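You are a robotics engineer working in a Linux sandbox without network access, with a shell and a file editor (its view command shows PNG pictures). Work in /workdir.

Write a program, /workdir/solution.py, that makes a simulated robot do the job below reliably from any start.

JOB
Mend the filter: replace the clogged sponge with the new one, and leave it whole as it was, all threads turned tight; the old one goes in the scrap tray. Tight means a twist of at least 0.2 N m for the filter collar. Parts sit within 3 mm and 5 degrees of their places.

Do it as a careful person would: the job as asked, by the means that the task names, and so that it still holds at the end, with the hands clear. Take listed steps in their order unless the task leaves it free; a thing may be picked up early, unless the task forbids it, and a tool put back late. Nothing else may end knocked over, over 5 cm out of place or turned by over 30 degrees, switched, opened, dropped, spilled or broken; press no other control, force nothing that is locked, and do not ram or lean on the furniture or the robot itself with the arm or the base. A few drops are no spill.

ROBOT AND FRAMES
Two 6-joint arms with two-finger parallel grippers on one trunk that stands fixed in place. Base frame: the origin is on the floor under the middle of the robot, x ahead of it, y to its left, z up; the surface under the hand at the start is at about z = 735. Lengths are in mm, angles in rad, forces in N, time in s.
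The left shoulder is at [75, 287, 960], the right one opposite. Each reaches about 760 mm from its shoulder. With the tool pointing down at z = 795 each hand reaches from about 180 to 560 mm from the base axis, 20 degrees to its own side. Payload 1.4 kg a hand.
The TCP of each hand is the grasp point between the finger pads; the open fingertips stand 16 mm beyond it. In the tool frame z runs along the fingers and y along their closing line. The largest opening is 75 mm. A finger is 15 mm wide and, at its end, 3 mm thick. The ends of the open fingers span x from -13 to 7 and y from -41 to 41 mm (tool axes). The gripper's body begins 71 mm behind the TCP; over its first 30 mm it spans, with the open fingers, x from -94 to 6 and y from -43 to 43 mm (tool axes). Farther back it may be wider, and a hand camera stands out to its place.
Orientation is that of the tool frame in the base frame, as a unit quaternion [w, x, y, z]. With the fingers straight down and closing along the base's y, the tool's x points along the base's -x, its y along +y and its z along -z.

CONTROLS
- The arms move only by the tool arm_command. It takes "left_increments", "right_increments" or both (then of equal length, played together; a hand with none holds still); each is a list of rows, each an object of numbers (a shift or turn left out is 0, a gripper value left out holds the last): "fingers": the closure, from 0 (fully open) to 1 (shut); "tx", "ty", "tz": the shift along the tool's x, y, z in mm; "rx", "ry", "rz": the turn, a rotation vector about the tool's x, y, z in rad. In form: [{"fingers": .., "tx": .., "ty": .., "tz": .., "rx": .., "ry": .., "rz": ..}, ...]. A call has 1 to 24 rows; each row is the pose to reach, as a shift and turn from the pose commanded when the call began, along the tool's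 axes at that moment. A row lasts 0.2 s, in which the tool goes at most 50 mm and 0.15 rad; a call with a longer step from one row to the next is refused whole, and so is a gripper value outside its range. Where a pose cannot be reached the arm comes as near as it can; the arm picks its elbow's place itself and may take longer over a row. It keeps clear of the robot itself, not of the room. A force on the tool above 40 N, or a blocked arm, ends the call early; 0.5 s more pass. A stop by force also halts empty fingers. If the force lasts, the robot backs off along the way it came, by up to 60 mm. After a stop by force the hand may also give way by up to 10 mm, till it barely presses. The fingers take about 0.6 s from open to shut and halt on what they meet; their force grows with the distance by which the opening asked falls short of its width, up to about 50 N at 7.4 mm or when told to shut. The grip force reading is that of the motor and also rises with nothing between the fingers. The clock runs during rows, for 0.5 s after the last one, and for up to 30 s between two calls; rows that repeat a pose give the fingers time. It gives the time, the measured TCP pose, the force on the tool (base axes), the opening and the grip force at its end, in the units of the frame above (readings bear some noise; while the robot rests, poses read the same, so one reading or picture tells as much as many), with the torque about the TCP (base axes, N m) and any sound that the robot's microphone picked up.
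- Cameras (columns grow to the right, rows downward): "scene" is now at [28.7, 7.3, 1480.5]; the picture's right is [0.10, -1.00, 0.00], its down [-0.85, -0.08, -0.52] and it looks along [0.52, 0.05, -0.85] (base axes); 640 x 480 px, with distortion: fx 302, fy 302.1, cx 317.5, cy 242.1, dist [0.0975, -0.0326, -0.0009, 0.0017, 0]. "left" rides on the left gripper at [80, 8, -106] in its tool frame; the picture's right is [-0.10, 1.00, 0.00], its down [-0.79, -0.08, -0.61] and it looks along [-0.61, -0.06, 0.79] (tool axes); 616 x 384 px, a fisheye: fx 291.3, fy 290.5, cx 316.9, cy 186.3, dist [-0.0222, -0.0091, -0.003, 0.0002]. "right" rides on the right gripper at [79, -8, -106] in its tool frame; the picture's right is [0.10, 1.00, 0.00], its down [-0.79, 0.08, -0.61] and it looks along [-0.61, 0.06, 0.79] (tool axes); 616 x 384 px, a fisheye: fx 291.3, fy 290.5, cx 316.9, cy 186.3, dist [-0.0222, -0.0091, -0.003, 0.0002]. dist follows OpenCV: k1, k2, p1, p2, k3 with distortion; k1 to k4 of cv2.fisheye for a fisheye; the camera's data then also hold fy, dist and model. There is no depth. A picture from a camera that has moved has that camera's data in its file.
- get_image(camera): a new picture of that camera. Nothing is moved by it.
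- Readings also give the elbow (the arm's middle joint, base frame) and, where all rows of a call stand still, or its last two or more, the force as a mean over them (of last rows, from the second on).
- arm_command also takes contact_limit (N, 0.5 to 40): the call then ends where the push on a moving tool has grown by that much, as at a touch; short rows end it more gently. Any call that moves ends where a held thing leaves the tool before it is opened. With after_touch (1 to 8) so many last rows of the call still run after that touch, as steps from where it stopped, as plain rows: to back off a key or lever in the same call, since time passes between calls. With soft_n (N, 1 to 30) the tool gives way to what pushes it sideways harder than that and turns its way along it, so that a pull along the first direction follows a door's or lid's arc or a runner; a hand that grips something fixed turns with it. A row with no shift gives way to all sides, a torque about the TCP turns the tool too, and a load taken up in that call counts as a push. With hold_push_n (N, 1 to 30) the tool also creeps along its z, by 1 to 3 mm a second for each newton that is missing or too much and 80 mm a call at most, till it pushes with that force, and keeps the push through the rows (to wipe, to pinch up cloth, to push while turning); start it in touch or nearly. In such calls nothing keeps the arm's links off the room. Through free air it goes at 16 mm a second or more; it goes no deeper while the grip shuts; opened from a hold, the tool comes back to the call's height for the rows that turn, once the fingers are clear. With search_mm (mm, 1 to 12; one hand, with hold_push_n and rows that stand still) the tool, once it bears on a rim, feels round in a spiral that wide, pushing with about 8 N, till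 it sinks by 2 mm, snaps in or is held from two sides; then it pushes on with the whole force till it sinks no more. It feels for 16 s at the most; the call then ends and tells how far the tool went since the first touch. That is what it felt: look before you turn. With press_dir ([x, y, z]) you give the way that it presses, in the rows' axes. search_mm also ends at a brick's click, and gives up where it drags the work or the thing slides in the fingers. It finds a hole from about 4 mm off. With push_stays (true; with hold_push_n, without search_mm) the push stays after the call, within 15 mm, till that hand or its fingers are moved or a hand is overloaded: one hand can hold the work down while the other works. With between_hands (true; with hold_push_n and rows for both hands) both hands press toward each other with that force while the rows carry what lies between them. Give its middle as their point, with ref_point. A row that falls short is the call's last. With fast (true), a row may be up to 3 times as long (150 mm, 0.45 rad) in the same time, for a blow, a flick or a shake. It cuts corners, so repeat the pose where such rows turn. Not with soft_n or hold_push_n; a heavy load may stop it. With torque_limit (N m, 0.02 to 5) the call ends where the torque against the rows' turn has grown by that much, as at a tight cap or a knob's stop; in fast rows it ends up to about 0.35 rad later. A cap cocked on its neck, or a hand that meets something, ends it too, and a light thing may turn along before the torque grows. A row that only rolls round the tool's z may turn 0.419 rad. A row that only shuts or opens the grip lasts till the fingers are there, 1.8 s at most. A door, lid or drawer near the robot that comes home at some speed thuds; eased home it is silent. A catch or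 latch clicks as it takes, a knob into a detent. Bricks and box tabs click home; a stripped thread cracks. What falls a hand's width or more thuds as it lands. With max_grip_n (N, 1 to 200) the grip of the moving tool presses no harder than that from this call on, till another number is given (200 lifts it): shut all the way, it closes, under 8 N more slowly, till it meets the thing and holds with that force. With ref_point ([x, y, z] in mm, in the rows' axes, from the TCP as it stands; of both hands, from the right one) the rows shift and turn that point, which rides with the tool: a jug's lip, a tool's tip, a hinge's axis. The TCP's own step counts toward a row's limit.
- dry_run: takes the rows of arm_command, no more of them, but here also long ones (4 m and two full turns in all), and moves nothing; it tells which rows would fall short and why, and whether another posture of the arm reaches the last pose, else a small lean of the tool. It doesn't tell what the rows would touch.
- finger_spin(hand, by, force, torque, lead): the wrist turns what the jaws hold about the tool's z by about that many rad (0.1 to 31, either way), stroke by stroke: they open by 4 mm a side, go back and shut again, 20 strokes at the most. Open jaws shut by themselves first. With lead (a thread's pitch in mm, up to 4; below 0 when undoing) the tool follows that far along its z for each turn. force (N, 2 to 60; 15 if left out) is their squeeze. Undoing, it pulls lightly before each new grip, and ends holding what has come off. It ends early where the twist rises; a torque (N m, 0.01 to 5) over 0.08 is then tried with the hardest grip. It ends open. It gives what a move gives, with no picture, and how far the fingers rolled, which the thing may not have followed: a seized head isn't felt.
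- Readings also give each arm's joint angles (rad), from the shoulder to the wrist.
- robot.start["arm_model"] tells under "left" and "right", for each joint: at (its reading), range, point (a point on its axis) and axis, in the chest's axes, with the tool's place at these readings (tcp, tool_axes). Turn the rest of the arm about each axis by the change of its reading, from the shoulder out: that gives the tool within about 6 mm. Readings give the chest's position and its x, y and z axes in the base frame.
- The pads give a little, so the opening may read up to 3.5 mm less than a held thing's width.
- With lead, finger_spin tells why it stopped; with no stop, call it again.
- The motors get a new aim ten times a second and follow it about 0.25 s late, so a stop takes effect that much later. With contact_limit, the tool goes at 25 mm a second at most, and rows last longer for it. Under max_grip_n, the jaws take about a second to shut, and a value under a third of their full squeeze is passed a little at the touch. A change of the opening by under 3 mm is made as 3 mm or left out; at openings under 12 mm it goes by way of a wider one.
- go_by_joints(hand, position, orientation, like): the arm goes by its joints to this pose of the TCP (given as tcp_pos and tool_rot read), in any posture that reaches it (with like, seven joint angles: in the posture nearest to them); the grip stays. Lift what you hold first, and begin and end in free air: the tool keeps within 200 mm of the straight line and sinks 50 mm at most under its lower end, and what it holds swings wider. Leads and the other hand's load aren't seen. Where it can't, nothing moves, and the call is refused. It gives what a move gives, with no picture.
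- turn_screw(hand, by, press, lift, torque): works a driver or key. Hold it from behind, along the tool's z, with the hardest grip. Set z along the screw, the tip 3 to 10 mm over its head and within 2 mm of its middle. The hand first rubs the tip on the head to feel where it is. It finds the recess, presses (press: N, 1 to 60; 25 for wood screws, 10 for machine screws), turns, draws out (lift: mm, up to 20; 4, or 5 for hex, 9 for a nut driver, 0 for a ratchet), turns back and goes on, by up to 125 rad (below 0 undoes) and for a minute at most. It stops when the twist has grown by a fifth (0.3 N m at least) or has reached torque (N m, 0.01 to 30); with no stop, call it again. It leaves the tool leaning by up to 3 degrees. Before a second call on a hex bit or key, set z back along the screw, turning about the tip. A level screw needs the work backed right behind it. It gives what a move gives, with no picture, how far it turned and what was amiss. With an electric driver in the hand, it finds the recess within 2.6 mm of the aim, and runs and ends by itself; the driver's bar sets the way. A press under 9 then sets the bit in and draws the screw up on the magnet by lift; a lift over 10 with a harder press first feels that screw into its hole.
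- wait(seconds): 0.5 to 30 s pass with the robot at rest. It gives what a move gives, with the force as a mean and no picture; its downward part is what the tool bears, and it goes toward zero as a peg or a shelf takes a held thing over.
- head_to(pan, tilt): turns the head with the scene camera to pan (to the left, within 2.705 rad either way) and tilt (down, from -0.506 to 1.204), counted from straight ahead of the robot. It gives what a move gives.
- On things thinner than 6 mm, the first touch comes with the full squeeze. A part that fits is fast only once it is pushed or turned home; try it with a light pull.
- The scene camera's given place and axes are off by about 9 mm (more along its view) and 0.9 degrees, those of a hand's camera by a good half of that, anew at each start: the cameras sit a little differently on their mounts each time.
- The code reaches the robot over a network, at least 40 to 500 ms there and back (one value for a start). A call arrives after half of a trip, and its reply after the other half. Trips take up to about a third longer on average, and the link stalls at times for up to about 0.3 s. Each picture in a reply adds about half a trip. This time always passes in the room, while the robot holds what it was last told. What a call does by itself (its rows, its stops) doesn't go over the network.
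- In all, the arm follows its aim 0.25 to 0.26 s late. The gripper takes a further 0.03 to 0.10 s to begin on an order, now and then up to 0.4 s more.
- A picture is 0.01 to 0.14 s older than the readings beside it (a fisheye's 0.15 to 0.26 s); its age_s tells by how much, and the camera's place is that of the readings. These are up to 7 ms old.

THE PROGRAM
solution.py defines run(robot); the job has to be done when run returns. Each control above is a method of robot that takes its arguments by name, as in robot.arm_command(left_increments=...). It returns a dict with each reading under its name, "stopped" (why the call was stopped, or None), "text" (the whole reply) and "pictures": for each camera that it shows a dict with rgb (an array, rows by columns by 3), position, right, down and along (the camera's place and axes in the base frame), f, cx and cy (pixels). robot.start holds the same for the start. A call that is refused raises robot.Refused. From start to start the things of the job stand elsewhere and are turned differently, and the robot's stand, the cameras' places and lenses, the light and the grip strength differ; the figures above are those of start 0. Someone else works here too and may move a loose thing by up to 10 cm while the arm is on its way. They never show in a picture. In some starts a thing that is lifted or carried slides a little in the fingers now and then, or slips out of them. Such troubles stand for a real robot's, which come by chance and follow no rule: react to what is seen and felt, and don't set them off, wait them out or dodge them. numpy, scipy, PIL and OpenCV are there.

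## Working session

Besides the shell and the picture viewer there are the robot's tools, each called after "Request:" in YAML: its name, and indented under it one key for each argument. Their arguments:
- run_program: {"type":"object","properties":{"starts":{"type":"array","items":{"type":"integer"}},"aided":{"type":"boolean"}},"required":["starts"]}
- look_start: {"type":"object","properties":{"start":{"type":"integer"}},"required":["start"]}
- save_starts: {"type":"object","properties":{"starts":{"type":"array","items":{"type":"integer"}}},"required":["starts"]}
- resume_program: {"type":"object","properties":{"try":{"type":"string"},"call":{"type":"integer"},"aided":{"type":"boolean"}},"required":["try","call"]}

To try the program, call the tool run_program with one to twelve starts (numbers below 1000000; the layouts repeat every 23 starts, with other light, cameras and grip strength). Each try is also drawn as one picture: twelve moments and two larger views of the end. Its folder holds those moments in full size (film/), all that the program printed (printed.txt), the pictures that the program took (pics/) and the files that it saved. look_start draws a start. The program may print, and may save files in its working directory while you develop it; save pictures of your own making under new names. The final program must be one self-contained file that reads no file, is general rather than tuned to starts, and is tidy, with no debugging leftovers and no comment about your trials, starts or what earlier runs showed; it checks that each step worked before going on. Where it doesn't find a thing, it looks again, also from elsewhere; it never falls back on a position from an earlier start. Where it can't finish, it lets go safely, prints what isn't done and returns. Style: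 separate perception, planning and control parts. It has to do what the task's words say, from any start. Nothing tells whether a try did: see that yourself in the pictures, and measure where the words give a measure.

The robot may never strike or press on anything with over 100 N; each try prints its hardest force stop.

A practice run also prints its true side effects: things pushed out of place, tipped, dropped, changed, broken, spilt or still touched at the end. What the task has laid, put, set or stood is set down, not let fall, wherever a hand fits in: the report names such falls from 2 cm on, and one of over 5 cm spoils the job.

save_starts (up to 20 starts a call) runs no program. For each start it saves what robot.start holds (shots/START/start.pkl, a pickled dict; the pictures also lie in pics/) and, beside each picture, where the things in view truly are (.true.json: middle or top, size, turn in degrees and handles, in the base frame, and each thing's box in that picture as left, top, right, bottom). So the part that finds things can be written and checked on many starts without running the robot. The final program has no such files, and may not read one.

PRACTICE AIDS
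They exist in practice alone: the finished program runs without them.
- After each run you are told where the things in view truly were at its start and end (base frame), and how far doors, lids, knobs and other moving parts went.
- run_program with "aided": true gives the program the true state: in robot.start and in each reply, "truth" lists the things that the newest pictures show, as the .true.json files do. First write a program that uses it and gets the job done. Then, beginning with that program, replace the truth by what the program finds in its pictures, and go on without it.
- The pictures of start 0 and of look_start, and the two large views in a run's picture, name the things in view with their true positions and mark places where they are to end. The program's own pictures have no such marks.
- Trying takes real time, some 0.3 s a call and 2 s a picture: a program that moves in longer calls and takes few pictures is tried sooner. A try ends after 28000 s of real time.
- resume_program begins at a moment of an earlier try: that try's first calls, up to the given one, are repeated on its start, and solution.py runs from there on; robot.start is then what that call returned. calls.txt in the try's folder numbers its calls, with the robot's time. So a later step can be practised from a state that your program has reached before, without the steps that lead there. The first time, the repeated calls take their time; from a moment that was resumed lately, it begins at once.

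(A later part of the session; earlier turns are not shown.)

```bash
cd /workdir && ls -la . src runs && wc -l src/*.py *.py && cat src/a_geometry.py src/b_vision.py
```

```text
.:
total 92
drwxr-xr-x  9 agent agent 4096 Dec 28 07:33 .
drwxr-xr-x 22 root  root  4096 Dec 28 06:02 ..
drwxr-xr-x  2 agent agent 4096 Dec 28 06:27 __pycache__
-rw-r--r--  1 agent agent  900 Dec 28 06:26 an1.py
-rw-r--r--  1 agent agent  933 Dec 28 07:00 an2.py
-rw-r--r--  1 agent agent 1037 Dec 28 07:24 an3.py
-rw-r--r--  1 agent agent 2069 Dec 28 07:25 an4.py
-rw-r--r--  1 agent agent 2122 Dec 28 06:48 dev.py
-rw-r--r--  1 agent agent 2233 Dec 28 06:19 devlib.py
-rw-r--r--  1 agent agent 4493 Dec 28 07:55 exp1.py
-rw-r--r--  1 agent agent 2894 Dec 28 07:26 expbase.py
-rw-r--r--  1 agent agent 2275 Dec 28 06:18 kin.py
-rw-r--r--  1 agent agent  810 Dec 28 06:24 mont.py
drwxr-xr-x  2 agent agent 4096 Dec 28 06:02 pics
-rwxr-xr-x  1 agent agent  116 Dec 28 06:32 py
drwxr-xr-x 21 agent agent 4096 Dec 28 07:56 runs
-rw-r--r--  1 agent agent 1464 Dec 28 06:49 shapefit.py
drwxr-xr-x 28 agent agent 4096 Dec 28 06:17 shots
-rw-r--r--  1 agent agent  998 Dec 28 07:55 solution.py
drwxr-xr-x  2 agent agent 4096 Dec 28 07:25 src
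drwxr-xr-x  3 agent agent 4096 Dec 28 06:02 start0
drwxr-xr-x  2 agent agent 4096 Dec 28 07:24 tmp

runs:
total 84
drwxr-xr-x 21 agent agent 4096 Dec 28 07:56 .
drwxr-xr-x  9 agent agent 4096 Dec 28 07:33 ..
drwxr-xr-x  3 agent agent 4096 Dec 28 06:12 002_start1
drwxr-xr-x  4 agent agent 4096 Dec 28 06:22 004_start0
drwxr-xr-x  4 agent agent 4096 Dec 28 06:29 005_start0
drwxr-xr-x  4 agent agent 4096 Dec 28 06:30 005_start19
drwxr-xr-x  4 agent agent 4096 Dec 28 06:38 006_start0
drwxr-xr-x  4 agent agent 4096 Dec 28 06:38 006_start11
drwxr-xr-x  4 agent agent 4096 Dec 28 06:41 007_start0
drwxr-xr-x  4 agent agent 4096 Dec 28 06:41 007_start12
drwxr-xr-x  4 agent agent 4096 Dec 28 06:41 007_start19
drwxr-xr-x  4 agent agent 4096 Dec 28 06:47 008_start0
drwxr-xr-x  4 agent agent 4096 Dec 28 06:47 008_start12
drwxr-xr-x  4 agent agent 4096 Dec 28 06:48 008_start19
drwxr-xr-x  4 agent agent 4096 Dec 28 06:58 009_start0
drwxr-xr-x  4 agent agent 4096 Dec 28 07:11 010_start0
drwxr-xr-x  4 agent agent 4096 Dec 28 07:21 011_start0
drwxr-xr-x  4 agent agent 4096 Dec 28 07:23 012_start0
drwxr-xr-x  4 agent agent 4096 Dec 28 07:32 013_start0
drwxr-xr-x  4 agent agent 4096 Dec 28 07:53 014_start0
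drwxr-xr-x  4 agent agent 4096 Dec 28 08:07 015_start0

src:
total 56
drwxr-xr-x 2 agent agent  4096 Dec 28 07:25 .
drwxr-xr-x 9 agent agent  4096 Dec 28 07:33 ..
-rw-r--r-- 1 agent agent  2596 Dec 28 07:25 a_geometry.py
-rw-r--r-- 1 agent agent 15750 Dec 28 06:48 b_vision.py
-rw-r--r-- 1 agent agent  4542 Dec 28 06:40 c_gripper.py
-rw-r--r-- 1 agent agent  1048 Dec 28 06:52 d_parts.py
-rw-r--r-- 1 agent agent 10765 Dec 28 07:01 e_arm.py
-rw-r--r-- 1 agent agent  2283 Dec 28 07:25 f_room.py
   96 src/a_geometry.py
  292 src/b_vision.py
   90 src/c_gripper.py
   25 src/d_parts.py
  231 src/e_arm.py
   49 src/f_room.py
   17 an1.py
   20 an2.py
   18 an3.py
   37 an4.py
   39 dev.py
   48 devlib.py
   77 exp1.py
   47 expbase.py
   48 kin.py
   17 mont.py
   24 shapefit.py
   18 solution.py
 1193 total
import cv2
import numpy as np
from scipy.ndimage import gaussian_filter1d, uniform_filter1d
from scipy.spatial import ConvexHull
from scipy.spatial.distance import cdist
from scipy.spatial.transform import Rotation

# =============================================================================
# Geometry
# =============================================================================

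UP = np.array([0.0, 0.0, 1.0])


def unit(v):
    v = np.asarray(v, float)
    return v / (np.linalg.norm(v, axis=-1, keepdims=True) + 1e-12)


def norm(v):
    return float(np.linalg.norm(v))


def turn(vector):
    return cv2.Rodrigues(np.array(vector, float))[0]


def rotvec(matrix):
    return Rotation.from_matrix(matrix).as_rotvec()


def angle_between(a, b):
    return float(np.arctan2(norm(np.cross(a, b)), np.dot(a, b)))


def swing(a, b):
    """The smallest rotation that takes direction a to direction b."""
    return turn(unit(np.cross(a, b)) * angle_between(a, b))


def across(v, axis):
    """The part of v at right angles to the unit vector axis."""
    return v - axis * np.dot(v, axis)


def heading(yaw):
    return np.array([np.cos(yaw), np.sin(yaw), 0.0])


def wrap(angle):
    return (angle + np.pi) % (2 * np.pi) - np.pi


class Pose:
    """A rigid frame: origin p, and axes as the columns of R."""

    def __init__(self, p=(0.0, 0.0, 0.0), R=None):
        self.p = np.array(p, float)
        self.R = np.eye(3) if R is None else np.array(R, float)

    @staticmethod
    def along(p, axis):
        return Pose(p, swing(UP, unit(axis)))

    @property
    def axis(self):
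        return self.R[:, 2]

    def __mul__(self, other):
        return Pose(self.p + self.R @ other.p, self.R @ other.R)

    def inverse(self):
        return Pose(-self.R.T @ self.p, self.R.T)

    def apply(self, points):
        return np.asarray(points, float) @ self.R.T + self.p

    def local(self, points):
        return (np.asarray(points, float) - self.p) @ self.R

    def shifted(self, offset):
        return Pose(self.p + offset, self.R)

    def raised(self, height):
        """The frame moved along its own z."""
        return self.shifted(self.axis * height)

    def turned(self, rotation, about):
        return Pose(about + rotation @ (self.p - about), rotation @ self.R)

    def toward(self, other, share):
        return Pose(self.p + share * (other.p - self.p), self.R @ turn(share * rotvec(self.R.T @ other.R)))

    def gap(self, other):
        """Distance (mm) and angle (rad) to another pose."""
        return norm(other.p - self.p), norm(rotvec(self.R.T @ other.R))


# =============================================================================
# Perception: pictures, colours and outline fitting
# =============================================================================

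# Colours as (red/green, blue/green, brightness) in logs, after balancing on the work board:
# for each, one or more (mean, spread) pairs.
COLOURS = {
    "board": [((0.18, -0.32, -0.05), (0.04, 0.07, 0.25))],
    "green": [((-0.70, -0.45, -0.55), (0.30, 0.20, 0.45))],
    "blue": [((-0.60, 0.40, -0.50), (0.30, 0.15, 0.50))],
    "brown": [((0.19, -0.45, -0.85), (0.07, 0.14, 0.35))],
    "dark": [((0.02, -0.03, -1.05), (0.08, 0.10, 0.45))],
    "pale": [((-0.06, -0.04, 0.00), (0.04, 0.05, 0.35))],
}
CLUTTER = 0.04  # likelihood of a pixel being none of these


class View:
    """A picture with its camera: projection both ways and per-pixel colour classes."""

    def __init__(self, picture, pose=None, gripper=None):
        self.rgb = np.asarray(picture["rgb"]).astype(np.float32)
        self.height, self.width = self.rgb.shape[:2]
        self.focal = np.array([picture["f"], picture.get("fy", picture["f"])], float)
        self.centre = np.array([picture["cx"], picture["cy"]], float)
        self.dist = np.asarray(picture.get("dist", np.zeros(5)), float)
        self.fisheye = picture.get("model") == "fisheye"
        axes = np.column_stack([picture["right"], picture["down"], picture["along"]])
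        self.pose = pose or Pose(picture["position"], axes)
        self.gripper = gripper
        self._balance()
        self._shares = self._clear = None

    def _balance(self):
        logs = np.log(cv2.GaussianBlur(self.rgb, (0, 0), 0.7) + 8.0)
        tone = np.dstack([logs[..., 0] - logs[..., 1], logs[..., 2] - logs[..., 1], logs[..., 1]])
        sample = tone[::3, ::3].reshape(-1, 3)
        board = np.array([0.19, -0.33, np.log(140.0)])
        for _ in range(6):
            near = (np.abs(sample - board) < (0.08, 0.09, 0.6)).all(axis=1)
            if near.sum() < 150:
                break
            board = np.median(sample[near], axis=0)
        self.tone = (tone - board + (0.18, -0.32, 0.0)).astype(np.float32)
        self.colour = (self.rgb / np.exp(board[2])).astype(np.float32)

    def share(self, name):
        """Per pixel, the probability that it shows this colour."""
        if self._shares is None:
            likely = {}
            for key, modes in COLOURS.items():
                likely[key] = sum(
                    np.exp(-0.5 * (((self.tone - np.float32(mean)) / np.float32(spread)) ** 2).sum(axis=2))
                    for mean, spread in modes)
            total = sum(likely.values()) + CLUTTER
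            self._shares = {key: (value / total).astype(np.float32) for key, value in likely.items()}
        return self._shares[name]

    def clear(self):
        """Per pixel, whether it shows the room rather than the gripper or the lens's border."""
        if self._clear is None:
            grid = np.stack(np.meshgrid(np.arange(1.5, self.width, 4), np.arange(1.5, self.height, 4)), axis=-1)
            free = self.shows(grid, 0.0)
            if self.gripper:
                free &= np.isinf(self.gripper.hits(self.pose.p, self.rays(grid.reshape(-1, 2)))[0]).reshape(free.shape)
            self._clear = cv2.resize(free.astype(np.float32), (self.width, self.height)) > 0.6
        return self._clear

    def _bend(self, theta):
        k, t2 = self.dist, theta ** 2
        return theta * (1 + t2 * (k[0] + t2 * (k[1] + t2 * (k[2] + t2 * k[3]))))

    def _distort(self, xy):
        k1, k2, p1, p2, k3 = self.dist
        x, y = xy[..., 0], xy[..., 1]
        r2 = np.minimum(x * x + y * y, 3.0)
        gain = 1 + r2 * (k1 + r2 * (k2 + r2 * k3))
        return np.stack([x * gain + 2 * p1 * x * y + p2 * (r2 + 2 * x * x),
                         y * gain + p1 * (r2 + 2 * y * y) + 2 * p2 * x * y], axis=-1)

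    def project(self, points):
        local = self.pose.local(points)
        if self.fisheye:
            radial = np.hypot(local[..., 0], local[..., 1]) + 1e-9
            theta = np.minimum(np.arctan2(radial, local[..., 2]), 1.5)
            flat = local[..., :2] * (self._bend(theta) / radial)[..., None]
        else:
            flat = self._distort(local[..., :2] / np.maximum(local[..., 2:], 1.0))
        return flat * self.focal + self.centre

    def rays(self, pixels):
        flat = (np.asarray(pixels, float) - self.centre) / self.focal
        if self.fisheye:
            bent = np.linalg.norm(flat, axis=-1) + 1e-9
            theta = bent.copy()
            for _ in range(6):
                theta = np.minimum(theta + bent - self._bend(theta), 1.5)
            local = np.concatenate([flat * (np.sin(theta) / bent)[..., None], np.cos(theta)[..., None]], axis=-1)
        else:
            xy = flat.copy()
            for _ in range(8):
                xy += flat - self._distort(xy)
            local = unit(np.concatenate([xy, np.ones_like(xy[..., :1])], axis=-1))
        return local @ self.pose.R.T

    def on_plane(self, pixels, plane):
        """Where the pixels' rays meet the xy plane of a frame."""
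        rays = self.rays(pixels)
        reach = np.dot(plane.p - self.pose.p, plane.axis) / np.minimum(rays @ plane.axis, -1e-3)
        return self.pose.p + rays * reach[..., None]

    def shows(self, pixels, margin=4.0):
        pixels = np.asarray(pixels)
        inside = ((pixels > margin) & (pixels < (self.width - 1 - margin, self.height - 1 - margin))).all(axis=-1)
        if self.fisheye:
            inside &= np.linalg.norm(pixels - self.centre, axis=-1) < 292 - margin
        return inside

    @staticmethod
    def sample(image, pixels):
        pixels = np.asarray(pixels, np.float32)
        grid = pixels.reshape(1, -1, 2) if pixels.ndim == 2 else pixels
        values = cv2.remap(image, grid[..., 0], grid[..., 1], cv2.INTER_LINEAR, borderMode=cv2.BORDER_REPLICATE)
        return values[0] if pixels.ndim == 2 else values


class Edges:
    """Edge evidence along the normals of a predicted outline; the normals point outward."""

    STEP = 0.5

    def __init__(self, view, pixels, normals, colours, reach):
        self.pixels, self.normals = pixels, normals
        pad = 8
        count = int(reach / self.STEP) + pad
        offsets = np.arange(-count, count + 1) * self.STEP
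        lines = pixels[:, None] + normals[:, None] * offsets[None, :, None]
        tangents = normals[:, None, ::-1] * (1, -1)
        profile = sum(view.sample(view.colour, lines + shift * tangents) for shift in (-1.2, 0, 1.2)) / 3
        slope = gaussian_filter1d(profile, 1.3, axis=1, order=1) / self.STEP
        level = uniform_filter1d(profile.mean(axis=2), 11, axis=1) + 0.3
        grey = slope.mean(axis=2, keepdims=True)
        strength = np.sqrt(grey[..., 0] ** 2 + 2.0 * ((slope - grey) ** 2).sum(axis=2)) / level
        own = np.zeros(strength.shape, np.float32)
        for name in set(colours):
            rows = colours == name
            own[rows] = view.sample(view.share(name), lines[rows])
        own = uniform_filter1d(own, 5, axis=1)
        inner, outer = np.roll(own, 5, axis=1), np.roll(own, -5, axis=1)
        before, after = np.roll(strength, 1, axis=1), np.roll(strength, -1, axis=1)
        peak = (strength >= before) & (strength > after)
        contrast = strength ** 2 / (strength ** 2 + 0.035 ** 2)
        weight = peak * contrast * (0.1 + 0.9 * inner) * (1.0 - 0.9 * outer)
        shift = 0.5 * (before - after) / np.minimum(before - 2 * strength + after, -1e-9)
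        weight[:, :pad] = weight[:, -pad:] = 0
        best = np.argsort(-weight, axis=1)[:, :6]
        self.weight = np.take_along_axis(weight, best, axis=1)
        self.offset = offsets[best] + self.STEP * np.clip(np.take_along_axis(shift, best, axis=1), -1, 1)

    def match(self, pixels, blur):
        """For the outline moved to these pixels: the way to its edges, and the belief in each."""
        at = ((pixels - self.pixels) * self.normals).sum(axis=-1)
        miss = self.offset - at[..., None]
        near = self.weight * np.exp(-0.5 * (miss / blur) ** 2)
        total = near.sum(axis=-1)
        return (near * miss).sum(axis=-1) / (total + 1e-9), total / (total + 0.12)


def cylinder_hits(origin, rays, radius, low, high):
    """Distance along each ray to an upright cylinder round the z axis (inf for a miss)."""
    a = rays[:, 0] ** 2 + rays[:, 1] ** 2 + 1e-12
    b = rays[:, 0] * origin[0] + rays[:, 1] * origin[1]
    root = b * b - a * (origin[0] ** 2 + origin[1] ** 2 - radius ** 2)
    half = np.sqrt(np.maximum(root, 0))
    rise = np.where(np.abs(rays[:, 2]) < 1e-9, 1e-9, rays[:, 2])
    t0, t1 = (low - origin[2]) / rise, (high - origin[2]) / rise
    enter = np.maximum((-b - half) / a, np.minimum(t0, t1))
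    leave = np.minimum((-b + half) / a, np.maximum(t0, t1))
    return np.where((root > 0) & (enter <= leave) & (enter > 0), enter, np.inf)


class Body:
    """A stack of cylinders (radius, bottom, top, colour) on one axis, at a pose."""

    def __init__(self, shape, pose):
        self.shape, self.pose = list(shape), pose
        self.quality, self.count, self.spread = 0.0, 0, np.inf

    def hits(self, origin, rays):
        """Distance to the body along each ray, and the index of the cylinder that is met."""
        start, local = self.pose.local(origin), rays @ self.pose.R
        depths = np.array([cylinder_hits(start, local, r, low, high) for r, low, high, _ in self.shape])
        return depths.min(axis=0), depths.argmin(axis=0)

    def _contours(self, eye, spacing):
        """Rims and flanks as seen from eye: points, tangents, points inside and cylinder indices."""
        found = []
        for index, (radius, low, high, _) in enumerate(self.shape):
            angles = np.linspace(0, 2 * np.pi, max(12, int(2 * np.pi * radius / spacing)), endpoint=False)
            ring = np.column_stack([np.cos(angles), np.sin(angles), 0 * angles])
            facing = (ring[:, :2] * (eye[:2] - radius * ring[:, :2])).sum(axis=1) > 0
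            for level, open_face in ((low, eye[2] < low), (high, eye[2] > high)):
                rim = ring[(facing != open_face) | (high - low < 0.5)]
                points = rim * radius + UP * level
                found.append((points, np.cross(UP, rim), 0.9 * rim * radius + UP * (0.9 * level + 0.05 * (low + high)),
                              np.full(len(rim), index)))
            distance = np.hypot(eye[0], eye[1])
            if distance > 1.1 * radius and high - low > spacing:
                levels = np.arange(low + spacing / 2, high, spacing)[:, None] * UP
                for side in (-1, 1):
                    flank = radius * heading(np.arctan2(eye[1], eye[0]) + side * np.arccos(radius / distance))
                    found.append((levels + flank, 0 * levels + UP, levels + 0.9 * flank, np.full(len(levels), index)))
        return [np.concatenate(column) for column in zip(*found)]

    def outline(self, view, others=(), masked=True):
        """Visible colour borders: points in the body's frame, their image normals and inner colours."""
        eye = self.pose.local(view.pose.p)
        points, tangents, inside, index = self._contours(eye, max(1.5, norm(eye) / 110))
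        pixels = view.project(self.pose.apply(points))
        normals = unit(view.project(self.pose.apply(points + 0.1 * tangents)) - pixels)[:, ::-1] * (1, -1)
        normals *= np.sign(((pixels - view.project(self.pose.apply(inside))) * normals).sum(axis=1))[:, None]
        colours = np.array([part[3] for part in self.shape])
        depth = np.linalg.norm(points - eye, axis=1)
        inner_rays, outer_rays = view.rays(pixels - 1.5 * normals), view.rays(pixels + 1.5 * normals)
        inner_depth, inner = self.hits(view.pose.p, inner_rays)
        outer_depth, outer = self.hits(view.pose.p, outer_rays)
        keep = view.shows(pixels) & np.isfinite(inner_depth) & (inner == index)
        keep &= np.isinf(outer_depth) | ((colours[outer] != colours[index]) & (outer_depth > depth - 4))
        gripper = view.gripper if masked else None
        for other in list(others) + ([gripper] if gripper else []):
            for rays in (inner_rays, outer_rays):
                keep &= other.hits(view.pose.p, rays)[0] > depth
        if gripper:
            keep &= (colours[index] != "dark") | np.isinf(gripper.hits(view.pose.p, outer_rays)[0])
        return points[keep], normals[keep], colours[index][keep]

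    def acquire(self, view, slack):
        """Slide the body across the picture, by up to slack mm, to where its colours lie."""
        points, normals, colours = self.outline(view, masked=False)
        if len(points) < 12:
            return self
        middle = self.pose.apply(points.mean(axis=0))
        pixels = view.project(self.pose.apply(points))
        reach = int(np.clip(slack * view.focal[0] / norm(middle - view.pose.p), 2, 120))
        score = np.zeros((2 * reach + 1, 2 * reach + 1), np.float32)
        pad = reach + 8
        for name in set(colours):
            share = np.pad(cv2.GaussianBlur(view.share(name) * view.clear(), (0, 0), 2.0), pad)
            rows = colours == name
            for sign, weight in ((-1, 1.0), (1, -0.7)):
                for u, v in np.rint(pixels[rows] + 3 * sign * normals[rows]).astype(int) + pad - reach:
                    score += weight * share[v:v + 2 * reach + 1, u:u + 2 * reach + 1]
        shift = np.array(np.unravel_index(score.argmax(), score.shape))[::-1] - reach
        start = view.project(middle)
        was, now = view.rays(np.array([start, start + shift]))
        self.pose = self.pose.shifted((now - was) * norm(middle - view.pose.p))
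        return self

    def fit(self, view, slack, lean, others=(), reach=None):
        """Move the body onto its outline in the picture.

        slack (mm) and lean (rad) tell how well its place and its axis are known beforehand.
        """
        prior = self.pose
        middle = UP * np.mean([part[2] for part in self.shape])
        scale = view.focal[0] / norm(prior.apply(middle) - view.pose.p)
        reach = reach or float(np.clip(2.0 * slack * scale, 5, 40))
        stiffness = np.diag([slack ** -2] * 3 + [lean ** -2] * 2)
        for blurs in ((reach / 2, reach / 3, reach / 4.5, 2.0), (2.0, 1.5, 1.2), (1.2, 1.0, 0.8)):
            points, normals, colours = self.outline(view, others)
            if len(points) < 12:
                self.quality, self.count, self.spread = 0.0, 0, np.inf
                return self
            edges = Edges(view, view.project(self.pose.apply(points)), normals, colours, 2 * blurs[0] + 2)
            for blur in np.repeat(blurs, 3):
                placed, pivot = self.pose.apply(points), self.pose.apply(middle)
                pixels = view.project(placed)
                miss, belief = edges.match(pixels, blur)
                pull = np.column_stack([((view.project(placed + 0.1 * e) - pixels) * normals).sum(axis=1) / 0.1
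                                        for e in np.eye(3)])
                tilts = self.pose.R[:, :2]
                jacobian = np.hstack([pull, np.cross(placed - pivot, pull) @ tilts])
                weighted = jacobian.T * belief / max(blur, 1.5) ** 2
                off = np.r_[pivot - prior.apply(middle), np.cross(prior.axis, self.pose.axis) @ tilts]
                information = weighted @ jacobian + stiffness
                step = np.linalg.solve(information, weighted @ miss - stiffness @ off)
                self.pose = self.pose.turned(turn(tilts @ step[3:]), pivot).shifted(step[:3])
        self.quality, self.count = float(np.mean(belief)), len(points)
        self.spread = float(np.sqrt(np.trace(np.linalg.inv(information)[:3, :3])))
        return self
```

```bash
cd /workdir && cat src/c_gripper.py src/d_parts.py src/e_arm.py
```

```text
# =============================================================================
# Perception: the gripper as its own camera sees it
# =============================================================================

FULL_OPENING = 75.0
TIP_REACH = 16.0  # the fingertips stand this far beyond the TCP
# Outline of a finger from its camera, in tool axes with y from the pad: outer edge, tip, back edge.
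FINGER_OUTLINE = np.array([(6, 18.2, -37.5), (6, 7.1, -11), (6, 2.4, 16), (6, 0, 16), (-8, 0, 16), (-33.8, 0, -21.5)])
FINGER_PIECES = (
    [(x, y, z) for z, back, thick in ((17, -9, 3.4), (-11, -28, 8.2)) for x in (7, back) for y in (-0.7, thick)],
    [(x, y, z) for z, back, thick in ((-11, -28, 8.2), (-45, -52, 23), (-66, -70, 26))
     for x in (7, back) for y in (-0.7, thick)],
)
GRIPPER_BODY = [(x, y, z) for x in (-94, 7) for y in (-43, 43) for z in (-110, -58)]


class Gripper:
    """The fingers and their body as convex pieces, for telling what they hide."""

    def __init__(self, tool, opening):
        self.pose = tool
        pieces = [(np.array(piece, float) + (0, opening / 2, 0)) * (1, side, 1)
                  for piece in FINGER_PIECES for side in (-1, 1)]
        self.planes = [ConvexHull(piece).equations for piece in pieces + [GRIPPER_BODY]]

    def hits(self, origin, rays):
        start, local = self.pose.local(origin), rays @ self.pose.R
        depth = np.full(len(rays), np.inf)
        for planes in self.planes:
            speed = local @ planes[:, :3].T
            speed[np.abs(speed) < 1e-9] = 1e-9
            t = -(planes[:, :3] @ start + planes[:, 3]) / speed
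            enter = np.where(speed < 0, t, -np.inf).max(axis=1)
            leave = np.where(speed > 0, t, np.inf).min(axis=1)
            depth = np.minimum(depth, np.where((enter <= leave) & (enter > 0), enter, np.inf))
        return depth, None


def finger_outline(opening):
    """Points on the outline of both fingers, with tangents that run the same way round each."""
    shares = (np.linspace(0.05, 0.9, 10), np.linspace(0.1, 0.9, 10), (0.4, 0.5, 0.6), (0.3, 0.5, 0.7),
              np.linspace(0.1, 1.0, 12))
    points, tangents = [], []
    for side in (-1, 1):
        corners = (FINGER_OUTLINE + (0, opening / 2, 0)) * (1, side, 1)
        for start, end, along in list(zip(corners, corners[1:], shares))[:5 if opening > 40 else 3]:
            points += [start + share * (end - start) for share in along]
            tangents += [side * unit(end - start)] * len(along)
    return np.array(points), np.array(tangents)


def calibrate_mount(nominal, shots):
    """The camera's true pose on the gripper, from pictures of the fingers: [(picture, opening)].

    Returns the pose and the share of the fingers' outline that was found.
    """
    views = [(View(picture, nominal), *finger_outline(opening)) for picture, opening in shots]

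    def mount(error):
        return Pose(nominal.p + error[:3], turn(error[3:] / 200) @ nominal.R)

    def project(error):
        for view, _, _ in views:
            view.pose = mount(error)
        return [view.project(points) for view, points, _ in views]

    def evidence(error, reach):
        found = []
        for (view, points, tangents), pixels in zip(views, project(error)):
            normals = unit(view.project(points + 0.1 * tangents) - pixels)[:, ::-1] * (-1, 1)
            found.append(Edges(view, pixels, normals, np.full(len(points), "dark"), reach))
        return found

    steps = np.arange(-13.5, 13.6, 1.5)
    grid = np.stack(np.meshgrid(steps, steps, steps), axis=-1).reshape(-1, 3)
    score = np.mean([edges.match(view.project(points[None] - grid[:, None]), 2.0)[1].mean(axis=1)
                     for edges, (view, points, _) in zip(evidence(np.zeros(6), 34), views)], axis=0)
    error = np.r_[grid[np.argmax(score - 0.0003 * (grid ** 2).sum(axis=1))], 0, 0, 0]
    stiffness = np.diag(np.array([4.0, 4.0, 4.0, 1.1, 1.1, 1.1]) ** -2)
    for blur in (2.5, 2.0, 1.5, 1.2, 1.0, 1.0):
        found = evidence(error, 7)
        miss, belief = map(np.concatenate, zip(*[edges.match(edges.pixels, blur) for edges in found]))
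        jacobian = np.column_stack([
            np.concatenate([((pixels - edges.pixels) * edges.normals).sum(axis=1) / 0.1
                            for pixels, edges in zip(project(error + 0.1 * e), found)]) for e in np.eye(6)])
        weighted = jacobian.T * belief
        error += np.linalg.solve(weighted @ jacobian + stiffness, weighted @ miss - stiffness @ error)
    return mount(error), float(belief.mean())


# =============================================================================
# Perception: the things of the job
# =============================================================================

BOARD_Z = 744.0

# Shapes as stacks of (radius, bottom, top, colour), from each part's own underside.
FOOT = [(54.6, 0, 10.7, "dark"), (30.4, 10.7, 40, "dark")]
OLD_SPONGE = [(29, 0, 50, "brown")]
NEW_SPONGE = [(29, 0, 50, "blue")]
COLLAR = [(21.9, -0.7, 14.4, "green")]
TUBE = [(15.6, 0.5, 16.6, "pale"), (11.3, 16.6, 86, "pale")]
SPONGE_SEAT, COLLAR_SEAT, TUBE_SEAT = 40.0, 90.0, 108.0


def lifted(shape, height):
    return [(radius, low + height, high + height, colour) for radius, low, high, colour in shape]


def tool_frame(position, yaw, tilt=0.0, tilt_yaw=None):
    """The tool pointing down with its body toward yaw, its fingers then swung by tilt toward tilt_yaw."""
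    upright = turn(UP * yaw) @ np.diag([-1.0, 1.0, -1.0])
    return Pose(position, turn(heading((yaw if tilt_yaw is None else tilt_yaw) - np.pi / 2) * tilt) @ upright)


# =============================================================================
# Control: the arms
# =============================================================================

class Kinematics:
    """An arm's chain of joints, from the robot's own description of it."""

    def __init__(self, model, chest):
        self.used = [i for i, (low, high) in enumerate(model["range"]) if high > low]
        self.home = np.array(model["at"])[self.used]
        self.limits = np.array(model["range"])[self.used]
        self.points = chest.apply(np.array(model["point"])[self.used])
        self.axes = unit(np.array(model["axis"])[self.used]) @ chest.R.T
        self.tool = chest * Pose(model["tcp"], Rotation.from_matrix(np.array(model["tool_axes"]).T).as_matrix())
        self.shoulder = self.points[0]

    def chain(self, q):
        """The tool's pose, and a point on each joint's axis and that axis."""
        R, shift = np.eye(3), np.zeros(3)
        points, axes = np.empty((6, 3)), np.empty((6, 3))
        for i in range(6):
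            points[i], axes[i] = R @ self.points[i] + shift, R @ self.axes[i]
            R = R @ turn(self.axes[i] * (q[i] - self.home[i]))
            shift = points[i] - R @ self.points[i]
        return Pose(shift, R) * self.tool, points, axes

    def forward(self, q):
        return self.chain(q)[0]

    def inverse(self, pose, seed, margin=0.0):
        """Joint angles that come nearest to the pose, and the miss (mm, with 200 mm to a rad)."""
        q = np.array(seed, float)
        low, high = self.limits[:, 0] + margin, self.limits[:, 1] - margin
        for _ in range(30):
            tool, points, axes = self.chain(q)
            miss = np.r_[pose.p - tool.p, 200 * rotvec(pose.R @ tool.R.T)]
            if norm(miss) < 0.02:
                break
            jacobian = np.vstack([np.cross(axes, tool.p - points).T, 200 * axes.T])
            step = jacobian.T @ np.linalg.solve(jacobian @ jacobian.T + 30 * np.eye(6), miss)
            moved = np.clip(q + step * min(1.0, 0.5 / np.abs(step).max()), low, high)
            if np.abs(moved - q).max() < 1e-5:
                break
            q = moved
        return q, norm(miss)


class Link:
    """The robot's controls, keeping the newest readings."""

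    def __init__(self, robot):
        self.robot = robot
        self.readings = dict(robot.start)
        self.arms = []

    def call(self, control, **arguments):
        reply = getattr(self.robot, control)(**arguments)
        self.readings.update(reply)
        if "time" in reply:
            for arm in self.arms:
                arm.read()
        return reply

    def picture(self, camera):
        return self.call("get_image", camera=camera)["pictures"][camera]


# How far each joint's command has to lead before friction lets it follow (rad).
DEAD_BAND = np.array([0.008, 0.021, 0.022, 0.022, 0.016, 0.014])
STIFFNESS = np.array([80.0, 80.0, 80.0, 10.0, 10.0, 10.0])  # N m of torque to a rad of lead
ROW_SHIFT, ROW_TURN, MAX_ROWS = 45.0, 0.14, 24


class Arm:
    """One arm: calibrated poses, and moves that make up for its joints' friction."""

    def __init__(self, link, name):
        start = link.robot.start
        self.link, self.name = link, name
        self.side = 1 if name == "left" else -1
        chest = Pose(start["chest position"], np.array(start["chest axes"]).T)
        self.kinematics = Kinematics(start["arm_model"][name], chest)
        self.offset = np.zeros(6)  # true joint angles minus read ones
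        self.lead = np.zeros(6)  # commanded joint angles minus read ones
        self.q = None
        self.read()
        picture = start["pictures"][name]
        camera = Pose(picture["position"], np.column_stack([picture["right"], picture["down"], picture["along"]]))
        self.mount = self.tool.inverse() * Pose(camera.p, Rotation.from_matrix(camera.R).as_matrix())
        self.sightings = []
        link.arms.append(self)

    # --- state ---

    def read(self):
        readings = self.link.readings
        w, x, y, z = readings[f"{self.name}_tool_rot"]
        tool = Pose(readings[f"{self.name}_tcp_pos"], Rotation.from_quat([x, y, z, w]).as_matrix())
        q = self.kinematics.inverse(tool, np.array(readings[f"{self.name}_joint angles"])[self.kinematics.used], -0.1)[0]
        if self.q is not None:
            self.lead = self.lead - (q - self.q)
        self.q = q
        self.opening = float(readings[f"{self.name}_grip_width"])
        self.force = np.array(readings[f"{self.name}_wrist_force"])
        self.torque = np.array(readings[f"{self.name}_ft_torque"])

    @property
    def tool(self):
        return self.kinematics.forward(self.q + self.offset)

    def solve(self, pose, seed=None):
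        """Read joint angles that put the tool at this pose, and by how much they miss it."""
        q, miss = self.kinematics.inverse(pose, (self.q if seed is None else seed) + self.offset, -0.1)
        return q - self.offset, miss

    def view(self):
        tool = self.tool
        return View(self.link.picture(self.name), tool * self.mount, Gripper(tool, self.opening))

    def calibrate(self, pose, lean_error, height_error):
        """Refine the joint offsets from a thing that was just seen at pose and stands upright on the board.

        Returns its pose as the refined arm sees it.
        """
        in_tool = self.tool.inverse() * pose
        self.sightings.append((self.q, in_tool, np.array([lean_error, lean_error, height_error])))
        self.sightings = self.sightings[-30:]

        def misfit(offset):
            rows = [offset / 0.035]
            for age, (q, seen, error) in enumerate(reversed(self.sightings)):
                placed = self.kinematics.forward(q + offset) * seen
                rows.append(np.r_[placed.axis[:2], placed.p[2] - BOARD_Z] / error / (1 + 0.15 * age))
            return np.concatenate(rows)

        for _ in range(2):
            here = misfit(self.offset)
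            jacobian = np.column_stack([(misfit(self.offset + 1e-4 * e) - here) / 1e-4 for e in np.eye(6)])
            weighted = jacobian.T / (1 + (here / 3) ** 2)
            self.offset = self.offset - np.linalg.solve(weighted @ jacobian, weighted @ here)
        return self.tool * in_tool

    # --- motion ---

    def _rows(self, commands, fingers):
        """Commanded joint angles as the rows of one call."""
        origin = self.kinematics.forward(self.q + self.lead).inverse()
        rows = []
        for command in commands:
            step = origin * self.kinematics.forward(command)
            row = dict(zip(("tx", "ty", "tz", "rx", "ry", "rz"), map(float, np.r_[step.p, rotvec(step.R)])))
            rows.append(row if fingers is None else {**row, "fingers": float(fingers)})
        return rows

    def play(self, commands, fingers=None, **options):
        """Command these joint angles in turn. Returns why the arm stopped early, or None."""
        spaced, last = [], self.q + self.lead
        for command in commands:
            shift, angle = self.kinematics.forward(last).gap(self.kinematics.forward(command))
            count = int(1.1 * max(shift / ROW_SHIFT, angle / ROW_TURN)) + 1
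            spaced += [last + (command - last) * (i + 1) / count for i in range(count)]
            last = command
        for first in range(0, len(spaced), MAX_ROWS):
            part = spaced[first:first + MAX_ROWS]
            reply = self.link.call("arm_command", **{f"{self.name}_increments": self._rows(part, fingers)}, **options)
            if reply["stopped"]:
                self.lead = np.zeros(6)
                return reply["stopped"]
            self.lead = part[-1] - self.q
        return None

    def follow(self, path, fingers=None, hold=2, **options):
        """Run along these joint angles through free air, leading each joint by its dead band."""
        path = np.vstack([self.q, path])
        lead, commands = np.clip(self.lead, -DEAD_BAND, DEAD_BAND), []
        for i in range(1, len(path)):
            ahead = path[min(i + 1, len(path) - 1)] - path[max(i - 2, 0)]
            moving = np.abs(ahead) > 0.15 * DEAD_BAND
            lead = np.where(moving, np.sign(ahead) * DEAD_BAND, lead)
            commands.append(path[i] + lead)
        stopped = self.play(commands + [commands[-1]] * hold + [path[-1] + 0.3 * lead], fingers, **options)
        if not stopped:
            slid = np.abs(self.q - path[max(0, len(path) - 5)]) > 0.7 * DEAD_BAND
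            self.lead = np.where(slid & moving, 0.3 * lead, np.clip(self.lead, -DEAD_BAND, DEAD_BAND))
        return stopped

    def line(self, pose, pace=25.0, start=None):
        """Joint angles along the straight line to a pose, pace mm to a row."""
        q = self.q if start is None else start
        origin = self.kinematics.forward(q + self.offset)
        shift, angle = origin.gap(pose)
        count = int(max(shift, 250 * angle) / pace) + 1
        path = []
        for i in range(count):
            q = self.solve(origin.toward(pose, (i + 1) / count), q)[0]
            path.append(q)
        return path

    def move(self, pose, pace=25.0, fingers=None, **options):
        return self.follow(self.line(pose, pace), fingers, **options)

    def _downward(self, q):
        """The sense of each joint for a short way down on which sideways shifts cancel."""
        tool, points, axes = self.kinematics.chain(q + self.offset)
        motion = np.cross(axes, tool.p - points)
        return np.array([1, 1, 1, -1, -np.sign(np.dot(motion[0], motion[4])) or 1, 1])

    def settle(self, pose, tolerance=1.2, tries=3, fingers=None):
        """Come down on a pose from a little above, all joints sliding, till the readings agree with it."""
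        for _ in range(tries):
            goal = self.solve(pose)[0]
            band = DEAD_BAND * self._downward(goal)
            stopped = self.play([goal + share * band for share in (-2.4, -2.4, -1.0, 0.1, 1, 1, 1, 0.3)], fingers)
            if stopped:
                return stopped
            self.lead = 0.3 * band
            shift, angle = self.tool.gap(pose)
            if shift < tolerance and angle < 0.012 * tolerance:
                break
        return None

    def straining(self, force, moment=(0, 0, 0), q=None):
        """The lead of each joint that makes the tool exert a force (N) and a moment (N m)."""
        tool, points, axes = self.kinematics.chain((self.q if q is None else q) + self.offset)
        return (np.cross(axes, tool.p - points) @ force / 1000 + axes @ moment) / STIFFNESS

    def set_fingers(self, opening, squeeze=None, rows=2):
        options = {} if squeeze is None else {"max_grip_n": squeeze}
        self.play([self.q + self.lead] * rows, np.clip(1 - opening / FULL_OPENING, 0, 1), **options)
```

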